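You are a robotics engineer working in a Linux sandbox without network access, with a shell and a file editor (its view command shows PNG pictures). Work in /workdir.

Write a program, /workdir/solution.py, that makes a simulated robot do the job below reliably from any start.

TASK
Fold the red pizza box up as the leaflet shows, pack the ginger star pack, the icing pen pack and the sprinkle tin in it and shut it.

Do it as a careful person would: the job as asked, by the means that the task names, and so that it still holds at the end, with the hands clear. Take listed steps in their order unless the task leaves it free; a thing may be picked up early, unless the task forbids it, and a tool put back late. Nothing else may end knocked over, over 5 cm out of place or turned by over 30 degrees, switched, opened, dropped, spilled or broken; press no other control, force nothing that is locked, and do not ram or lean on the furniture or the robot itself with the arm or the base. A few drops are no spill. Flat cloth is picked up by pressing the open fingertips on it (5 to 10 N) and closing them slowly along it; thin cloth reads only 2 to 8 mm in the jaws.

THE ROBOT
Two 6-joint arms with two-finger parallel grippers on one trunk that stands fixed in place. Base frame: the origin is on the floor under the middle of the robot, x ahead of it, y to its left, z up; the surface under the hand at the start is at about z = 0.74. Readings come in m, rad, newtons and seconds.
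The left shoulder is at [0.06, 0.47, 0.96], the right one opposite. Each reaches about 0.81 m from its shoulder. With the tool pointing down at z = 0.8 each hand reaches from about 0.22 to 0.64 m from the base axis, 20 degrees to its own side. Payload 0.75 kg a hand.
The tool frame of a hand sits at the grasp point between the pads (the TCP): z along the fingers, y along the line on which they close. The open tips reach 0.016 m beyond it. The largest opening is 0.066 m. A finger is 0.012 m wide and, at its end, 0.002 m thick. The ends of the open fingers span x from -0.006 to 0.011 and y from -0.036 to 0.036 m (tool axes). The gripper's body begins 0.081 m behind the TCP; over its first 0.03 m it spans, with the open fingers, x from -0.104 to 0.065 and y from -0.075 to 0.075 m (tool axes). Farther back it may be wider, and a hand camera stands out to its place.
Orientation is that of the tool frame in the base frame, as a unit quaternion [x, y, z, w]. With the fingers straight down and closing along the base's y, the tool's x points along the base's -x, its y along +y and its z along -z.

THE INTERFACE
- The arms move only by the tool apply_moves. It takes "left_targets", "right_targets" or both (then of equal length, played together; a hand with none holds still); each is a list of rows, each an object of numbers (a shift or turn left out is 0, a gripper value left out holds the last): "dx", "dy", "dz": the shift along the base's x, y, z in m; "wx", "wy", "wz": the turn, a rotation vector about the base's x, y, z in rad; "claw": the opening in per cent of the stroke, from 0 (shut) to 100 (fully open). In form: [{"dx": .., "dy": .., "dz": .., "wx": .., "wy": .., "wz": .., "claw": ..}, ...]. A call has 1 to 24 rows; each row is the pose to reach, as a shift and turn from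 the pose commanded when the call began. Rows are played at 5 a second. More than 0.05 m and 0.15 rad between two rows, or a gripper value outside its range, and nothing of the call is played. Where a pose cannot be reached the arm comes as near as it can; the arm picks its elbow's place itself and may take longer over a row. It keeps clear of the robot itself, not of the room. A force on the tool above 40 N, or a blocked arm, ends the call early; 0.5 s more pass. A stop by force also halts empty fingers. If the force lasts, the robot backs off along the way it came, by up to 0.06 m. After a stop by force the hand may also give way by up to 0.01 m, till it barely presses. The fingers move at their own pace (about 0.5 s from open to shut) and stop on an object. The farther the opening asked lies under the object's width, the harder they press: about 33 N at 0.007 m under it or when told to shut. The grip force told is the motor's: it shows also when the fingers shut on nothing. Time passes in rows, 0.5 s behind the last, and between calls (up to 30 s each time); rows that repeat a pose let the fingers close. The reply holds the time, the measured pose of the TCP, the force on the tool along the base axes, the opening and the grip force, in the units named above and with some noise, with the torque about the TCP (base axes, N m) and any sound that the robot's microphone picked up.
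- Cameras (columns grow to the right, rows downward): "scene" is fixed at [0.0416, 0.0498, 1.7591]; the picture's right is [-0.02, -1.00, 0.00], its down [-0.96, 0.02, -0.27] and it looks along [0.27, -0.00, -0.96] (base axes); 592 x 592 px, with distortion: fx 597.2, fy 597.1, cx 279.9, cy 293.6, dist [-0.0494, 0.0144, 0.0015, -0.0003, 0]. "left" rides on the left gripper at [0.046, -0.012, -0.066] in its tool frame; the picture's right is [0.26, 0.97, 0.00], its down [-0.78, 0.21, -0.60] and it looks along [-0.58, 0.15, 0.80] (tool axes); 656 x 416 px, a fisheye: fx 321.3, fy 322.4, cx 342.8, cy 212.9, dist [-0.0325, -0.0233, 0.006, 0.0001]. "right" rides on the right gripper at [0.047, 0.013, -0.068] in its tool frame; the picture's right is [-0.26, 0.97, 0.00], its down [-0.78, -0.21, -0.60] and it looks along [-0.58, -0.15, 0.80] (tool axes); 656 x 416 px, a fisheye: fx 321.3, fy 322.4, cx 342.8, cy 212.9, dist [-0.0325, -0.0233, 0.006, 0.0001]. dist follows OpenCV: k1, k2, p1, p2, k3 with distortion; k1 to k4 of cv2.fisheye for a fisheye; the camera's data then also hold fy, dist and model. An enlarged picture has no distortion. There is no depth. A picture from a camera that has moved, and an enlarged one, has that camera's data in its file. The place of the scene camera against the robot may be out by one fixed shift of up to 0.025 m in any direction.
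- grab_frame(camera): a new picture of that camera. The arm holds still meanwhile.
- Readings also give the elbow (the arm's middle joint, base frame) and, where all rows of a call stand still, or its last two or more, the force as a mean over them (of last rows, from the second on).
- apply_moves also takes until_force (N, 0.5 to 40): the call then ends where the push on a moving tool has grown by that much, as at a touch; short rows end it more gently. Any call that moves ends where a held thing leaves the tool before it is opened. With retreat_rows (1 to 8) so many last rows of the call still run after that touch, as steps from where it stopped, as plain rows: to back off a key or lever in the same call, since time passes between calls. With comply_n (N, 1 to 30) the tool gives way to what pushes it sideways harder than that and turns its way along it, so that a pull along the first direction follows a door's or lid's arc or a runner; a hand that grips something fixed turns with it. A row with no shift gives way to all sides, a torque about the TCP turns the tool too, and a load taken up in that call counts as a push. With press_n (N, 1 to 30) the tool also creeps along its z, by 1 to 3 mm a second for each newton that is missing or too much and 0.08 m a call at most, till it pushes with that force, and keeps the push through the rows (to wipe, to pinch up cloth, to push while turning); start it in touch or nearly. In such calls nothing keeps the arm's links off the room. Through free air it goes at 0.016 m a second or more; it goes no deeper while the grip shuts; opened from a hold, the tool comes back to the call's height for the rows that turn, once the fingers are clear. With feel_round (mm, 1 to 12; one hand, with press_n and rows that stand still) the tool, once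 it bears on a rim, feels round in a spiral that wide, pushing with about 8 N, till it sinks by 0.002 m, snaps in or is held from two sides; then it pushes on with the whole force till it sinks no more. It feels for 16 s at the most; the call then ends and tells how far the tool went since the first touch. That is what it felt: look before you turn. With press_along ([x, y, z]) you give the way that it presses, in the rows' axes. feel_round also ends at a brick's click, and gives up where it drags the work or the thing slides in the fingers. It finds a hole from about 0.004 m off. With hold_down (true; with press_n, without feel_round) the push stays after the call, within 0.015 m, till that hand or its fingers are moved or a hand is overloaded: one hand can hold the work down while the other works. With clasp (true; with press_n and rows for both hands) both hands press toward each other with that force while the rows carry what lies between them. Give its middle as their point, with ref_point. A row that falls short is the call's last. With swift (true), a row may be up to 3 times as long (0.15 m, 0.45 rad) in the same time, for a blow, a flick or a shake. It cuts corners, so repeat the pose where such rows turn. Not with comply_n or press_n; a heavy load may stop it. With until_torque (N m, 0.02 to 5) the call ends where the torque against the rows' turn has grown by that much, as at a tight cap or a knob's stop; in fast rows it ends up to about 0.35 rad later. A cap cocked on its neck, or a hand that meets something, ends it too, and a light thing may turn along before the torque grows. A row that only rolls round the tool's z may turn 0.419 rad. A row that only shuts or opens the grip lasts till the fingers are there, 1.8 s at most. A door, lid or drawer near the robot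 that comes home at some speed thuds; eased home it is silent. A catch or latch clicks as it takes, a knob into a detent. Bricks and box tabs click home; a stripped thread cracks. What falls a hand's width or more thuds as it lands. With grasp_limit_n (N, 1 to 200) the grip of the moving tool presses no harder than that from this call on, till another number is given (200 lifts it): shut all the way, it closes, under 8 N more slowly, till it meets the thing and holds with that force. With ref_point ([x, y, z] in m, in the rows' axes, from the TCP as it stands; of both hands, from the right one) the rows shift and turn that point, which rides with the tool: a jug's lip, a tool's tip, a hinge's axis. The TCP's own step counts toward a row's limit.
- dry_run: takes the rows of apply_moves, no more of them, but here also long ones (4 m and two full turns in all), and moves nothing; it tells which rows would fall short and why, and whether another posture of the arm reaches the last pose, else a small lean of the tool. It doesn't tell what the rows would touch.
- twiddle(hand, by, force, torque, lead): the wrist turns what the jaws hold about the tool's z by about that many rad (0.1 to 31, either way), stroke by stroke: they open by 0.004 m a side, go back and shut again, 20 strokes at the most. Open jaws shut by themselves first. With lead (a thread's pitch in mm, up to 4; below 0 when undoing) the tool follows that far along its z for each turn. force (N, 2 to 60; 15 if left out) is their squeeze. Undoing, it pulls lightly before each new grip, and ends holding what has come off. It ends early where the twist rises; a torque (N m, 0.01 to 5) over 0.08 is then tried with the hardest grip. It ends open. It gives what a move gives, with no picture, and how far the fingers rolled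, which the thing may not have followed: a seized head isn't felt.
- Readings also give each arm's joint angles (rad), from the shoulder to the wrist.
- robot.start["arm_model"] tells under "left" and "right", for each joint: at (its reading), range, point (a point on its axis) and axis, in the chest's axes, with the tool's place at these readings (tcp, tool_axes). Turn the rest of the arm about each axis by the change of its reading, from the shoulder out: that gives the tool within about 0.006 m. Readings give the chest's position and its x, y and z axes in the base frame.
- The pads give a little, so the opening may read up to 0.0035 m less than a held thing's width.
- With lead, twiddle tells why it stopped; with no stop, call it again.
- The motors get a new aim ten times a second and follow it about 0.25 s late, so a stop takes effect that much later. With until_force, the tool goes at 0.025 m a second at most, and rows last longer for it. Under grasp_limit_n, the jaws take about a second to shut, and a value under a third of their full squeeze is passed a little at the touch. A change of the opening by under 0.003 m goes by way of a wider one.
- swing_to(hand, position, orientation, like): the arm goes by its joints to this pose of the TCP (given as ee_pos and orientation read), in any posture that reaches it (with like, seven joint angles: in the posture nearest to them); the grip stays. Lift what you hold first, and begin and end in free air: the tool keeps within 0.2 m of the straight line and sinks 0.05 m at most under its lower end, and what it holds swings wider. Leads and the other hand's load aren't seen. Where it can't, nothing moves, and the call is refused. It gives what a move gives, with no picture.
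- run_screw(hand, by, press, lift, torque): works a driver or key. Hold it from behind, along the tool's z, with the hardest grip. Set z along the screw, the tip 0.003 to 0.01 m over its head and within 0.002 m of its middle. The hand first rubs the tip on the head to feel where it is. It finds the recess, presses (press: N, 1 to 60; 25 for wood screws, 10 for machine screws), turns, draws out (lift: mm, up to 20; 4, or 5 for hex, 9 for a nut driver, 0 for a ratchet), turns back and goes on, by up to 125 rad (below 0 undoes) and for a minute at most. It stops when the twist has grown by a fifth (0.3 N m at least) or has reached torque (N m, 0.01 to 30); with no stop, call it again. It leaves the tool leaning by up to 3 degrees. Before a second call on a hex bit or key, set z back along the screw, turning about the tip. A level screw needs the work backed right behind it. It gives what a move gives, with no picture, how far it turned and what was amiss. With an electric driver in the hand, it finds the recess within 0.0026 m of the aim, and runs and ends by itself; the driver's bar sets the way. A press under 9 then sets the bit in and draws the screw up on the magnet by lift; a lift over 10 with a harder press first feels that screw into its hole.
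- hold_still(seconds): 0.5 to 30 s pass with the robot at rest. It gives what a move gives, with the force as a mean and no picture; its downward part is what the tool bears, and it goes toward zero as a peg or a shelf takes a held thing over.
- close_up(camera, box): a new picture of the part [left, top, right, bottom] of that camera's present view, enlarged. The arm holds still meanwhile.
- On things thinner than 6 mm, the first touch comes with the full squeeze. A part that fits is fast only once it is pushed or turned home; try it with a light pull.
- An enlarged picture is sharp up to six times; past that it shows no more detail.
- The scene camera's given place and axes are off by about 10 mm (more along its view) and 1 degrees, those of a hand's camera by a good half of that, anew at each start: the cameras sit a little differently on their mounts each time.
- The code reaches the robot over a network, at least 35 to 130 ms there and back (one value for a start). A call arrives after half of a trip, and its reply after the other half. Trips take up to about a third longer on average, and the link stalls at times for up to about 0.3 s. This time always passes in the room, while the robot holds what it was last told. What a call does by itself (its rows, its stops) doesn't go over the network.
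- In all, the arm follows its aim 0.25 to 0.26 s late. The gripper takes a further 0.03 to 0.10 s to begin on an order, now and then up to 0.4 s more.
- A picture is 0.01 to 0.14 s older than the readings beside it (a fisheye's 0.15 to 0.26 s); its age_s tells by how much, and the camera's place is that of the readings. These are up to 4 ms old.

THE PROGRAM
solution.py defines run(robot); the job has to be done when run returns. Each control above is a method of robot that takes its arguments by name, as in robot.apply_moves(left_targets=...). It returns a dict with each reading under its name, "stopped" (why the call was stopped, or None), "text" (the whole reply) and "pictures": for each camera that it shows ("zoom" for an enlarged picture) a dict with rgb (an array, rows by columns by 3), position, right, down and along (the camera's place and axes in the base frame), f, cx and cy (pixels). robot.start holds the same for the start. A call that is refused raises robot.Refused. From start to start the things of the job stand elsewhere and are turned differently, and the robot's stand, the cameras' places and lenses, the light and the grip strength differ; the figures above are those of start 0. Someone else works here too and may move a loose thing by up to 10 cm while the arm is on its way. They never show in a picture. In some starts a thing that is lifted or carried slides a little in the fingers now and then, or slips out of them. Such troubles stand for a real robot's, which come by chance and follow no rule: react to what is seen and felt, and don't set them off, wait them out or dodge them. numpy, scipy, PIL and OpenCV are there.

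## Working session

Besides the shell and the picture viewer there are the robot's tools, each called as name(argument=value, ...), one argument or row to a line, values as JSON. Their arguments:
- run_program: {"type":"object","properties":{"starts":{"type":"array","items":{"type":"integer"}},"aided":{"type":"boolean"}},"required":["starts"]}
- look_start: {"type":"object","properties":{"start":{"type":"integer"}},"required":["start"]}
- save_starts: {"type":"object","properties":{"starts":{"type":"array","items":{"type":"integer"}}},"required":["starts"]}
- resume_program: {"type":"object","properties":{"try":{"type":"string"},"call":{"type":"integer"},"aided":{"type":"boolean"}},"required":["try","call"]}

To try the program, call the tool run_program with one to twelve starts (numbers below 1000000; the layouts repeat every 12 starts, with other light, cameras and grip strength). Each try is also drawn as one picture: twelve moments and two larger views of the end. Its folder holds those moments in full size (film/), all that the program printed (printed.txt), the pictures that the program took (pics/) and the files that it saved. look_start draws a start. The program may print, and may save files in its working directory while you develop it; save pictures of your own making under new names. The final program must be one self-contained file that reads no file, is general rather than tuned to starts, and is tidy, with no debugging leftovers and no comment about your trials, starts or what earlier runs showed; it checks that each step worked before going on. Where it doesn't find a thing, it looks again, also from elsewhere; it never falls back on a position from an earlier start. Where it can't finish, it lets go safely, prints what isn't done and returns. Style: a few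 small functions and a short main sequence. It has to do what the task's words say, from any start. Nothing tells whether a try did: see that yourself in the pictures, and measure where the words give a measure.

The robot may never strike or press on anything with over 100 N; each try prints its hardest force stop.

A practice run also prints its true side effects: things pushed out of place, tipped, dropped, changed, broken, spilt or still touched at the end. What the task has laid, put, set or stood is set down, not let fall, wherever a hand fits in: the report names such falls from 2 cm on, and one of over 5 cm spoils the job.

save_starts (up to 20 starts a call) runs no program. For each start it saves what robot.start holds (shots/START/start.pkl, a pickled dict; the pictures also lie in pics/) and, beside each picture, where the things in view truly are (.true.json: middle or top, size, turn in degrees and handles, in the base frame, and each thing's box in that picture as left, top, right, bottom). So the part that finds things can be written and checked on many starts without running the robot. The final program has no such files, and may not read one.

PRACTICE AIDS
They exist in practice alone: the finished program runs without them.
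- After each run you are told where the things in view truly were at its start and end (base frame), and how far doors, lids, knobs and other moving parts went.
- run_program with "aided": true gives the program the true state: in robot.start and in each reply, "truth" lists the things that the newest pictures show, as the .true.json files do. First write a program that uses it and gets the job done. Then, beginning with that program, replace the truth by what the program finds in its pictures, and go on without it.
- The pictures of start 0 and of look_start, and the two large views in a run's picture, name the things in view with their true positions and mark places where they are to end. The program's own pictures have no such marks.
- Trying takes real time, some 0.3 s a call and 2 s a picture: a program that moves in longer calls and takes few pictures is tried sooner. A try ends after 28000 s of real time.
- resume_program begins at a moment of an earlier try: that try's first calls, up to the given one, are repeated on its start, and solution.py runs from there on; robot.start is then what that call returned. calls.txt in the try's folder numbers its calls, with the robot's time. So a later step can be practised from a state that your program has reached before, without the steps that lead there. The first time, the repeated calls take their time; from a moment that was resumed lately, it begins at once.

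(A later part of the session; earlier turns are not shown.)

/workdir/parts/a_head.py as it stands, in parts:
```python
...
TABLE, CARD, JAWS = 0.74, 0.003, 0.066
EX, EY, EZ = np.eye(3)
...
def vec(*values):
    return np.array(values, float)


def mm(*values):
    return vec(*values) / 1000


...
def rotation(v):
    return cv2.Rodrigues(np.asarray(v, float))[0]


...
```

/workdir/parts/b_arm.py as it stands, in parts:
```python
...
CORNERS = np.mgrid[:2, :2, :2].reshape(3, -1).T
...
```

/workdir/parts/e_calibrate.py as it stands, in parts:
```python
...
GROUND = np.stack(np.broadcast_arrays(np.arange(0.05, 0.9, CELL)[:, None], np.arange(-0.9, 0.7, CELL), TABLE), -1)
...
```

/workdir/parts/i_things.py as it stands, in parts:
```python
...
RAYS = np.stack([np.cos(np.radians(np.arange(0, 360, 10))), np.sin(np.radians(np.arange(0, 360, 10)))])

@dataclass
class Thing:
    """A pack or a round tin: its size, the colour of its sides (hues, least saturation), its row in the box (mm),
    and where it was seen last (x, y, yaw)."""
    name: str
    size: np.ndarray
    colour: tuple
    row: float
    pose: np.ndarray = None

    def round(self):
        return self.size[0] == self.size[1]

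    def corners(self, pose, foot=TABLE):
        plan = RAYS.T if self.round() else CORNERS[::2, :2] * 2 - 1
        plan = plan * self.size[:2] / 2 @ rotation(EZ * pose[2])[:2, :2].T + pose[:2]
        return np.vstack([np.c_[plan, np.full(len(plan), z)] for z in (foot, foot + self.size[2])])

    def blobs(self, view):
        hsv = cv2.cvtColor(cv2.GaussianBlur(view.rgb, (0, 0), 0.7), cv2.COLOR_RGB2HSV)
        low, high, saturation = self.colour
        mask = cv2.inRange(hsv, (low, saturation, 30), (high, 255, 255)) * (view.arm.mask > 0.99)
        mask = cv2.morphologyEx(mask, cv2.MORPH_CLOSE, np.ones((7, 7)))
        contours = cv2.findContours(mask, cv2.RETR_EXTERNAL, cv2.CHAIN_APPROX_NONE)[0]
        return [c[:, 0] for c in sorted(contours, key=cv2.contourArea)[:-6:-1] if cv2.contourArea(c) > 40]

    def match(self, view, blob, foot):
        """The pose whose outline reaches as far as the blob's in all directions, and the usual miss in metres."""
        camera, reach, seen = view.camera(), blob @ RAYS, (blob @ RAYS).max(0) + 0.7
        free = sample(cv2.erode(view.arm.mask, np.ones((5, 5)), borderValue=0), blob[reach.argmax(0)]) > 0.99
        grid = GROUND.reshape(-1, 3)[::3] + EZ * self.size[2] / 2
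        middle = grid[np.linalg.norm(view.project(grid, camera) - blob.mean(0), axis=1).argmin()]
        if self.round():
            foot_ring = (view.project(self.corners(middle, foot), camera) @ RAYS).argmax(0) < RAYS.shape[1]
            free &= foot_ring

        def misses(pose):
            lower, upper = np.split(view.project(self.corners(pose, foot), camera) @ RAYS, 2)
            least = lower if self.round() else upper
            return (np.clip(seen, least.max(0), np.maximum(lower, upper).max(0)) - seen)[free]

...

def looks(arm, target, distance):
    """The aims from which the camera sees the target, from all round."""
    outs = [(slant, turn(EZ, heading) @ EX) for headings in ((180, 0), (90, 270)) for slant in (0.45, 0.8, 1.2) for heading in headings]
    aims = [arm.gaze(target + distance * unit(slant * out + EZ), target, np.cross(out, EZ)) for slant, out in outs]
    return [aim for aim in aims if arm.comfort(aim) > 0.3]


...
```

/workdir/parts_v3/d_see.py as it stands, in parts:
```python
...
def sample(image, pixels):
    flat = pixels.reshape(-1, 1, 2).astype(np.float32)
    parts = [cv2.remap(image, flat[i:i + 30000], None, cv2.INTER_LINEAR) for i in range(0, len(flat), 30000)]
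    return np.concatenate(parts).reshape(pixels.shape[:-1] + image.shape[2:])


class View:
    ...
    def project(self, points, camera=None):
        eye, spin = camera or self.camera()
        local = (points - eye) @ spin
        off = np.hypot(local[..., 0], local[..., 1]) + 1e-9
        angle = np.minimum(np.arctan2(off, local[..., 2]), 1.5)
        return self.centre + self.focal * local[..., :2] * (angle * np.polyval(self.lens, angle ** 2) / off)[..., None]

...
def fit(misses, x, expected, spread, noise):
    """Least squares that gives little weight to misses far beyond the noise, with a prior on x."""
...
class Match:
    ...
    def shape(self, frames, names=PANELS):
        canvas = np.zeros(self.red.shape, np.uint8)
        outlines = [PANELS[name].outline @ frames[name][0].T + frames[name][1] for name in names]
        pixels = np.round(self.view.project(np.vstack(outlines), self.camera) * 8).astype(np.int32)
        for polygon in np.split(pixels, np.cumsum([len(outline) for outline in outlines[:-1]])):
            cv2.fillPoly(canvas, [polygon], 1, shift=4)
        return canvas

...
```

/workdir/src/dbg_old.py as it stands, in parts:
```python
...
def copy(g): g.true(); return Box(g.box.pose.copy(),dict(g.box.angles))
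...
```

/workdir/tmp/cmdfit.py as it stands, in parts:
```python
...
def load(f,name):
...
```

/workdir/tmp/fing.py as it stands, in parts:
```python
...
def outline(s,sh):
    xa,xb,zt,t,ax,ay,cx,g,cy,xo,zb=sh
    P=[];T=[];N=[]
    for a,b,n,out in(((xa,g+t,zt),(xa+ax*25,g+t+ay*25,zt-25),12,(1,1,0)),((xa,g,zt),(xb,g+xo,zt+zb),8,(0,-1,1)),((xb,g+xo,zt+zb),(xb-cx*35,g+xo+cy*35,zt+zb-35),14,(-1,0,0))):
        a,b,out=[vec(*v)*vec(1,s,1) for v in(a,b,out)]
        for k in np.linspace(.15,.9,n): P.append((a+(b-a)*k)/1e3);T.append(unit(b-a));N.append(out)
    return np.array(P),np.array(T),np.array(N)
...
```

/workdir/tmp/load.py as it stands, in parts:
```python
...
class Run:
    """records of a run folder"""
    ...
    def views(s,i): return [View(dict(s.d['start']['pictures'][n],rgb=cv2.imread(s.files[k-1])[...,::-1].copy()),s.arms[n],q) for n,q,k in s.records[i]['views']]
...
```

View /workdir/tmp/m.png

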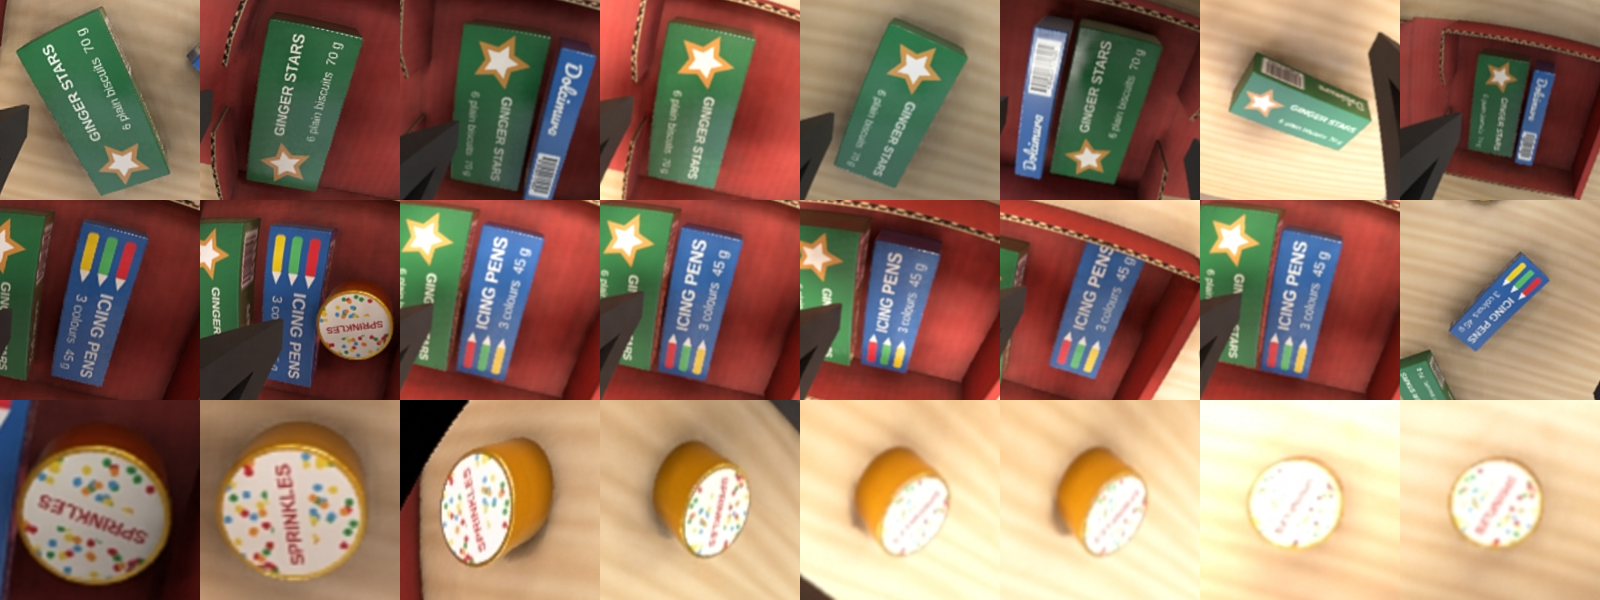

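```bash
cd /workdir; cp -r parts parts_v4; python3 - <<'E'
s=open('parts/i_things.py').read()
a=s.index('@dataclass\nclass Thing'); b=s.index('def looks(')
s=s[:a]+'''@dataclass
class Thing:
    """A pack or a round tin: its size, the HSV ranges that show its top or else its side, its row in the box (mm),
    and where it was seen last (x, y, yaw)."""
    name: str
    size: np.ndarray
    tops: list
    sides: list
    row: float
    pose: np.ndarray = None

    def round(self):
        return self.size[0] == self.size[1]

    def corners(self, pose, foot=TABLE):
        plan = RAYS.T if self.round() else CORNERS[::2, :2] * 2 - 1
        plan = plan * self.size[:2] / 2 @ rotation(EZ * pose[2])[:2, :2].T + pose[:2]
        return np.vstack([np.c_[plan, np.full(len(plan), z)] for z in (foot, foot + self.size[2])])

    def match(self, view, blob, foot, top):
        """How far (in metres) the outline that fits the blob best usually misses it, and the pose of that outline."""
        camera, reach, seen = view.camera(), blob @ RAYS, (blob @ RAYS).max(0) + 0.7
        free = sample(cv2.erode(view.arm.mask, np.ones((5, 5)), borderValue=0), blob[reach.argmax(0)]) > 0.99
        grid = GROUND.reshape(-1, 3)[::3] + EZ * self.size[2] / 2
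        offs = np.linalg.norm(view.project(grid, camera) - blob.mean(0), axis=1)
        middle = grid[offs.argmin()]
        if not top:
            free &= (view.project(self.corners(middle, foot), camera) @ RAYS).argmax(0) < RAYS.shape[1]

        def misses(pose):
            lower, upper = np.split(view.project(self.corners(pose, foot), camera) @ RAYS, 2)
            least = upper if top else lower
            return (np.clip(seen, least.max(0), np.maximum(lower, upper).max(0)) - seen)[free]

        if free.sum() < (24 if top else 12) or offs.min() > 20:
            return 1, None
        pose = min((vec(*middle[:2], yaw) for yaw in np.radians(np.arange(0, 180, 10))), key=lambda p: np.std(misses(p)))
        for noise in (8, 3, 1.5):
            pose = fit(misses, pose, pose, vec(0.02, 0.02, 0.2), noise)
        return np.percentile(np.abs(misses(pose)), 70) * np.linalg.norm(middle - camera[0]) / view.focal[0], pose

    def spot(self, view, foot=TABLE):
        """Look for the thing in the view. Returns how far its outline is missed; a rough match is kept as a hint."""
        found = [self.match(view, blob, foot, colour in self.tops)
                 for colour in self.tops + self.sides for blob in blobs(view, *colour)]
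        miss, pose = min(found, key=lambda f: f[0], default=(1, None))
        if miss < self.size[0] / 10:
            self.pose = pose
        return miss


def blobs(view, low, high):
    """The outlines of the largest patches of a colour."""
    hsv = cv2.cvtColor(cv2.GaussianBlur(view.rgb, (0, 0), 0.7), cv2.COLOR_RGB2HSV)
    mask = cv2.morphologyEx(cv2.inRange(hsv, low, high) * (view.arm.mask > 0.99), cv2.MORPH_CLOSE, np.ones((7, 7)))
    contours = cv2.findContours(mask, cv2.RETR_EXTERNAL, cv2.CHAIN_APPROX_NONE)[0]
    return [c[:, 0] for c in sorted(contours, key=cv2.contourArea)[:-6:-1] if cv2.contourArea(c) > 40]


def things():
    def shades(low, high, *saturations):
        return [((low, saturation, 30), (high, 255, 255)) for saturation in saturations]

    white = [((0, 0, 120), (180, saturation, 255)) for saturation in (25, 50, 80)]
    return [Thing("ginger star pack", mm(115, 52, 26), shades(40, 92, 35, 70), [], 40),
            Thing("icing pen pack", mm(110, 38, 20), shades(98, 135, 45, 80, 120), [], -5.5),
            Thing("sprinkle tin", mm(46, 46, 26), white, shades(13, 28, 175, 205), -56)]


'''+s[b:]
open('parts/i_things.py','w').write(s)
E
cat > tmp/th3.py <<'E'
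exec(open('/workdir/tmp/load.py').read())
import pickle,time
data=pickle.load(open('tmp/things.pkl','rb')); runs={s:Run(f'048_start{s}') for s in (25,27,28,30,31,36)}
t0=time.time()
for k in range(3):
    out=[]
    for d in data:
        th=things()[k]
        if d['name']!=th.name or (d['tilt'] or 0)>5: continue
        v=runs[d['s']].views(d['i'])[0]; foot=d['z']-th.size[2]/2
        if foot>TABLE+.005: continue
        miss=th.spot(v,foot); e=th.pose-d['pose'] if th.pose is not None else np.full(3,np.nan)
        out.append((d['s'],d['i'],d['vis'],d['dist'],foot>TABLE+.0015,miss*1e3,e[0]*1e3,e[1]*1e3+1.2,0 if th.round() else (np.degrees(e[2])+90)%180-90))
    o=np.array(out,float); err=np.hypot(o[:,6],o[:,7]); good=o[:,5]<3; full=o[:,2]>.95
    print(th.name,len(o),'full',full.sum(),'accepted of full',(good&full).sum(),'hinted',(np.isfinite(err)&full).sum(),'accepted partial',(good&~full).sum())
    near=good&(o[:,3]<.27); print(' near err pct',np.percentile(err[near],[50,90,100]).round(1),'yaw',np.percentile(np.abs(o[near,8]),[50,90,100]).round(1))
    print(' wrong:',[tuple(r.round(2)[[0,1,2,3,5,6,7]].tolist()) for r in o[(good&(err>6))|(err>25)]][:12])
    print(' missed:',[tuple(r.round(2)[[0,1,3,4,5]].tolist()) for r in o[full&~good]][:14])
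print(time.time()-t0)
E
python3 tmp/th3.py
```

```text
ginger star pack 119 full 41 accepted of full 41 hinted 41 accepted partial 36
 near err pct [ 1.3  2.3 10.8] yaw [0.6 1.4 1.8]
 wrong: [(36.0, 47.0, 1.0, 0.2, 0.71, 10.76, -0.24)]
 missed: []
icing pen pack 101 full 52 accepted of full 44 hinted 51 accepted partial 18
 near err pct [0.7 1.3 2. ] yaw [0.2 0.7 1.3]
 wrong: [(27.0, 46.0, 0.5, 0.37, 0.62, 1.04, 6.4), (36.0, 47.0, 0.88, 0.32, 0.11, 4.99, 11.3)]
 missed: [(27.0, 44.0, 0.29, 0.0, 13.81), (31.0, 64.0, 0.21, 1.0, 3.78), (31.0, 66.0, 0.38, 1.0, 5.69), (31.0, 67.0, 0.33, 1.0, 6.8), (31.0, 72.0, 0.38, 1.0, 5.49), (31.0, 73.0, 0.33, 1.0, 6.0), (31.0, 78.0, 0.38, 1.0, 5.71), (31.0, 79.0, 0.33, 1.0, 6.33)]
sprinkle tin 117 full 52 accepted of full 52 hinted 52 accepted partial 16
 near err pct [  5.5 121.7 255.6] yaw [0. 0. 0.]
 wrong: [(25.0, 56.0, 0.0, 0.39, 3.56, 167.34, 72.39), (25.0, 62.0, 0.0, 0.39, 3.2, 166.55, 73.19), (25.0, 68.0, 0.0, 0.39, 3.5, 166.95, 72.57), (27.0, 41.0, 0.0, 0.28, 1.85, 100.9, 71.96), (27.0, 49.0, 0.0, 0.28, 1.55, 101.07, 71.7), (27.0, 50.0, 0.0, 0.18, 1.93, 100.82, 68.09), (27.0, 55.0, 1.0, 0.19, 0.39, 7.41, 0.58), (27.0, 56.0, 1.0, 0.19, 1.22, 9.2, -2.47), (28.0, 50.0, 1.0, 0.19, 0.99, 8.41, -3.58), (31.0, 45.0, 0.0, 0.28, 2.87, 358.35, 101.69), (31.0, 51.0, 0.0, 0.2, 4.47, 137.88, 33.38), (36.0, 47.0, 0.53, 0.29, 0.24, 3.22, 7.83)]
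 missed: []
58.43463850021362
```

```bash
cd /workdir; cat > tmp/th4.py <<'E'
exec(open('/workdir/tmp/load.py').read())
import pickle,time
data=pickle.load(open('tmp/things.pkl','rb')); runs={s:Run(f'048_start{s}') for s in (25,27,28,30,31,36)}
th=things()[2]; ims=[]
for d in data:
    if d['name']!=th.name or (d['tilt'] or 0)>5 or d['vis']<.95 or d['dist']>.26: continue
    v=runs[d['s']].views(d['i'])[0]; foot=d['z']-th.size[2]/2; line=f"{d['s']} {d['i']} d{d['dist']:.2f} in{int(foot>TABLE+.0015)}"
    for c in th.tops+th.sides:
        m,p=min([th.match(v,b,foot,c in th.tops) for b in blobs(v,*c)],key=lambda f:f[0],default=(1,None))
        line+=' | '+('%.1f (%.0f %.0f)'%(m*1e3,*(p-d['pose'])[:2]*1e3) if m<.005 else '-')
    print(line)
for s,i in((27,41),(27,50),(31,45),(25,56)):
    v=runs[s].views(i)[0]; th.spot(v); im=v.rgb[...,::-1].copy()
    for q in v.project(th.corners(th.pose)): cv2.circle(im,tuple(int(a) for a in q),1,(255,0,0),-1)
    ims.append(im)
cv2.imwrite('tmp/m.png',cv2.resize(np.vstack([np.hstack(ims[:2]),np.hstack(ims[2:])]),None,fx=.7,fy=.7))
E
python3 tmp/th4.py
```

```text
27 55 d0.19 in0 | 4.3 (5 1) | 3.2 (4 -0) | - | 0.6 (3 -1) | 0.4 (7 -1)
27 56 d0.19 in1 | - | 3.5 (3 -1) | 2.7 (3 -1) | 1.6 (8 -1) | 1.2 (9 -4)
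28 43 d0.24 in0 | 2.9 (1 -5) | 1.9 (1 -4) | 1.3 (0 -4) | 0.4 (0 -3) | 1.2 (1 -4)
28 44 d0.23 in0 | - | 2.6 (0 2) | 1.5 (-0 1) | 0.4 (-1 0) | 0.9 (-0 1)
28 48 d0.19 in0 | - | 3.8 (3 -1) | 2.8 (2 -1) | 0.5 (1 -1) | 0.5 (5 -2)
28 50 d0.19 in1 | - | 4.4 (4 -2) | 3.1 (2 -2) | 1.2 (7 -3) | 1.0 (8 -5)
30 50 d0.20 in0 | - | 3.3 (2 -2) | 3.8 (5 0) | 0.6 (2 -2) | -
```

View /workdir/tmp/m.png

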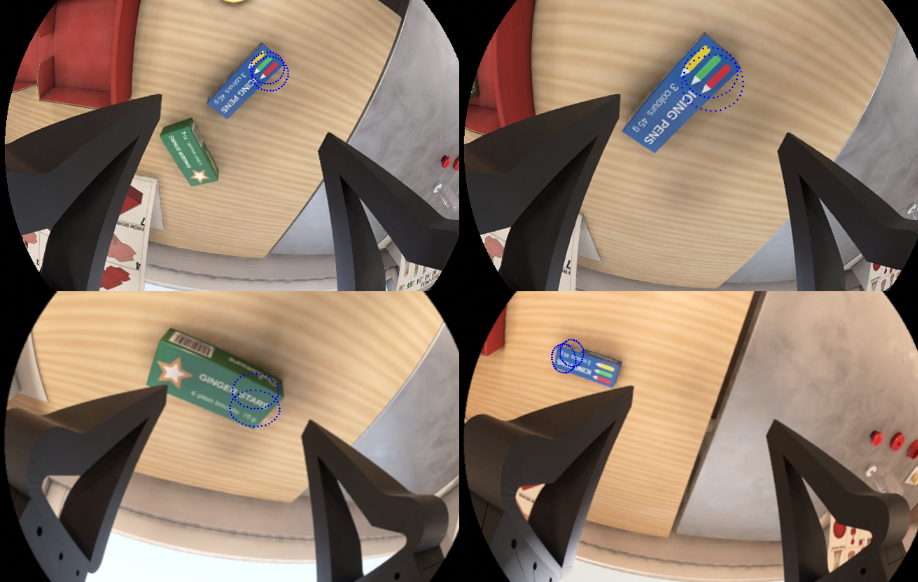

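```bash
cd /workdir; python3 - <<'E'
s=open('parts/i_things.py').read()
a=s.index('@dataclass\nclass Thing'); b=s.index('def looks(')
s=s[:a]+'''@dataclass
class Thing:
    """A pack or a round tin: its size, its colours in various lights (sets of HSV ranges), its row in the box (mm)
    and where it was seen last (x, y, yaw)."""
    name: str
    size: np.ndarray
    paints: list
    row: float
    pose: np.ndarray = None

    def round(self):
        return self.size[0] == self.size[1]

    def corners(self, pose, foot=TABLE):
        plan = RAYS.T if self.round() else CORNERS[::2, :2] * 2 - 1
        plan = plan * self.size[:2] / 2 @ rotation(EZ * pose[2])[:2, :2].T + pose[:2]
        return np.vstack([np.c_[plan, np.full(len(plan), z)] for z in (foot, foot + self.size[2])])

    def match(self, view, mask, blob, foot):
        """How far (in metres) the outline that fits the blob best usually misses it, and the pose of that outline."""
        camera, reach, seen = view.camera(), blob @ RAYS, (blob @ RAYS).max(0) + 0.7
        free = sample(cv2.erode(view.arm.mask, np.ones((5, 5)), borderValue=0), blob[reach.argmax(0)]) > 0.99
        grid = GROUND.reshape(-1, 3)[::3] + EZ * self.size[2] / 2
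        offs = np.linalg.norm(view.project(grid, camera) - blob.mean(0), axis=1)
        middle = grid[offs.argmin()]

        def misses(pose):
            lower, upper = np.split(view.project(self.corners(pose, foot), camera) @ RAYS, 2)
            return (np.clip(seen, upper.max(0), np.maximum(lower, upper).max(0)) - seen)[free]

        if free.sum() < 24 or offs.min() > 20:
            return 1, None
        pose = min((vec(*middle[:2], yaw) for yaw in np.radians(np.arange(0, 180, 10))), key=lambda p: np.std(misses(p)))
        for noise in (8, 3, 1.5):
            pose = fit(misses, pose, pose, vec(0.02, 0.02, 0.2), noise)
        top = view.project(np.split(self.corners(pose, foot), 2)[1], camera)
        face = cv2.fillConvexPoly(np.zeros_like(mask), cv2.convexHull(top.astype(np.int32)), 1) * view.arm.mask
        if np.sum(face * (mask > 0)) <= 0.45 * face.sum():
            return 1, None
        return np.percentile(np.abs(misses(pose)), 70) * np.linalg.norm(middle - camera[0]) / view.focal[0], pose

    def spot(self, view, foot=TABLE):
        """Look for the thing in the view. Returns how far its outline is missed; a rough match is kept as a hint."""
        hsv = cv2.cvtColor(cv2.GaussianBlur(view.rgb, (0, 0), 0.7), cv2.COLOR_RGB2HSV)
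        masks = [np.max([cv2.inRange(hsv, *shade) for shade in paint], 0) * (view.arm.mask > 0.99) for paint in self.paints]
        found = [self.match(view, mask, blob, foot) for mask in masks for blob in blobs(mask)]
        miss, pose = min(found, key=lambda f: f[0], default=(1, None))
        if miss < self.size[0] / 10:
            self.pose = pose
        return miss


def blobs(mask):
    """The outlines of the largest patches."""
    closed = cv2.morphologyEx(mask, cv2.MORPH_CLOSE, np.ones((7, 7)))
    contours = cv2.findContours(closed, cv2.RETR_EXTERNAL, cv2.CHAIN_APPROX_NONE)[0]
    return [c[:, 0] for c in sorted(contours, key=cv2.contourArea)[:-9:-1] if cv2.contourArea(c) > 200]


def things():
    green = [[((40, least, 30), (92, 255, 255))] for least in (35, 70)]
    blue = [[((98, least, 30), (135, 255, 255))] for least in (45, 80, 120)]
    white_and_orange = [[((0, 0, 120), (180, most, 255)), ((13, 160, 30), (28, 255, 255))] for most in (15, 30, 50, 80)]
    return [Thing("ginger star pack", mm(115, 52, 26), green, 40), Thing("icing pen pack", mm(110, 38, 20), blue, -5.5),
            Thing("sprinkle tin", mm(46, 46, 26), white_and_orange, -56)]


'''+s[b:]
open('parts/i_things.py','w').write(s)
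E
python3 tmp/th3.py
```

```text
ginger star pack 119 full 41 accepted of full 41 hinted 41 accepted partial 36
 near err pct [ 1.3  2.3 10.8] yaw [0.6 1.4 1.8]
 wrong: [(36.0, 47.0, 1.0, 0.2, 0.71, 10.76, -0.24)]
 missed: []
icing pen pack 101 full 52 accepted of full 44 hinted 51 accepted partial 18
 near err pct [0.7 1.3 2. ] yaw [0.2 0.7 1.3]
 wrong: [(27.0, 46.0, 0.5, 0.37, 0.62, 1.04, 6.4), (36.0, 47.0, 0.88, 0.32, 0.11, 4.99, 11.3)]
 missed: [(27.0, 44.0, 0.29, 0.0, 1000.0), (31.0, 64.0, 0.21, 1.0, 3.78), (31.0, 66.0, 0.38, 1.0, 5.69), (31.0, 67.0, 0.33, 1.0, 6.8), (31.0, 72.0, 0.38, 1.0, 5.49), (31.0, 73.0, 0.33, 1.0, 6.0), (31.0, 78.0, 0.38, 1.0, 5.71), (31.0, 79.0, 0.33, 1.0, 6.33)]
sprinkle tin 117 full 52 accepted of full 50 hinted 50 accepted partial 8
 near err pct [  1.6 140.9 696.7] yaw [0. 0. 0.]
 wrong: [(36.0, 51.0, 0.5, 0.19, 2.61, 443.71, 537.2), (36.0, 53.0, 0.0, 0.35, 4.17, -60.63, -355.63), (36.0, 56.0, 0.03, 0.36, 3.56, 184.6, -144.9), (36.0, 62.0, 0.0, 0.31, 4.48, 197.27, -172.37), (36.0, 64.0, 0.03, 0.36, 3.3, -57.04, -366.04)]
 missed: [(31.0, 55.0, 0.3, 0.0, 7.57), (31.0, 56.0, 0.29, 0.0, 22.86)]
63.816490173339844
```

```bash
cd /workdir; python3 - <<'E'
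s=open('parts/i_things.py').read()
s=s.replace('''    def match(self, view, mask, blob, foot):''','''    def match(self, view, masks, blob, foot):''')
s=s.replace('''        top = view.project(np.split(self.corners(pose, foot), 2)[1], camera)
        face = cv2.fillConvexPoly(np.zeros_like(mask), cv2.convexHull(top.astype(np.int32)), 1) * view.arm.mask
        if np.sum(face * (mask > 0)) <= 0.45 * face.sum():
            return 1, None
''','''        outline = view.project(self.corners(pose, foot), camera).astype(np.int32)
        whole, top = (cv2.fillConvexPoly(0 * view.arm.mask, cv2.convexHull(part), 1) * view.arm.mask
                      for part in (outline, np.split(outline, 2)[1]))
        if top[masks[0]].sum() <= 0.4 * top.sum() or whole[masks[-1]].sum() <= 0.02 * whole.sum():
            return 1, None
''')
s=s.replace('''        masks = [np.max([cv2.inRange(hsv, *shade) for shade in paint], 0) * (view.arm.mask > 0.99) for paint in self.paints]
        found = [self.match(view, mask, blob, foot) for mask in masks for blob in blobs(mask)]
''','''        painted = [[cv2.inRange(hsv, *shade) * view.arm.mask > 250 for shade in paint] for paint in self.paints]
        found = [self.match(view, masks, blob, foot) for masks in painted for blob in blobs(np.any(masks, 0))]
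''')
s=s.replace("cv2.morphologyEx(mask, cv2.MORPH_CLOSE","cv2.morphologyEx(mask.astype(np.uint8), cv2.MORPH_CLOSE")
s=s.replace("its colours in various lights (sets of HSV ranges)","its colours in various lights (HSV ranges of top and side)")
open('parts/i_things.py','w').write(s)
E
python3 tmp/th3.py
```

```text
ginger star pack 119 full 41 accepted of full 41 hinted 41 accepted partial 36
 near err pct [ 1.3  2.3 10.8] yaw [0.6 1.4 1.8]
 wrong: [(36.0, 47.0, 1.0, 0.2, 0.71, 10.76, -0.24)]
 missed: []
icing pen pack 101 full 52 accepted of full 44 hinted 51 accepted partial 18
 near err pct [0.7 1.3 2. ] yaw [0.2 0.7 1.3]
 wrong: [(27.0, 46.0, 0.5, 0.37, 0.62, 1.04, 6.4), (36.0, 47.0, 0.88, 0.32, 0.11, 4.99, 11.3)]
 missed: [(27.0, 44.0, 0.29, 0.0, 1000.0), (31.0, 64.0, 0.21, 1.0, 3.78), (31.0, 66.0, 0.38, 1.0, 5.69), (31.0, 67.0, 0.33, 1.0, 6.8), (31.0, 72.0, 0.38, 1.0, 5.49), (31.0, 73.0, 0.33, 1.0, 6.0), (31.0, 78.0, 0.38, 1.0, 5.71), (31.0, 79.0, 0.33, 1.0, 6.33)]
sprinkle tin 117 full 52 accepted of full 44 hinted 44 accepted partial 3
 near err pct [1.4 1.8 2. ] yaw [0. 0. 0.]
 wrong: []
 missed: [(31.0, 41.0, 0.3, 0.0, 1000.0), (31.0, 50.0, 0.3, 0.0, 1000.0), (31.0, 54.0, 0.3, 0.0, 1000.0), (31.0, 55.0, 0.3, 0.0, 7.57), (31.0, 56.0, 0.29, 0.0, 22.86), (31.0, 66.0, 0.3, 0.0, 1000.0), (31.0, 72.0, 0.3, 0.0, 1000.0), (31.0, 78.0, 0.3, 0.0, 1000.0)]
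98.91933989524841
```

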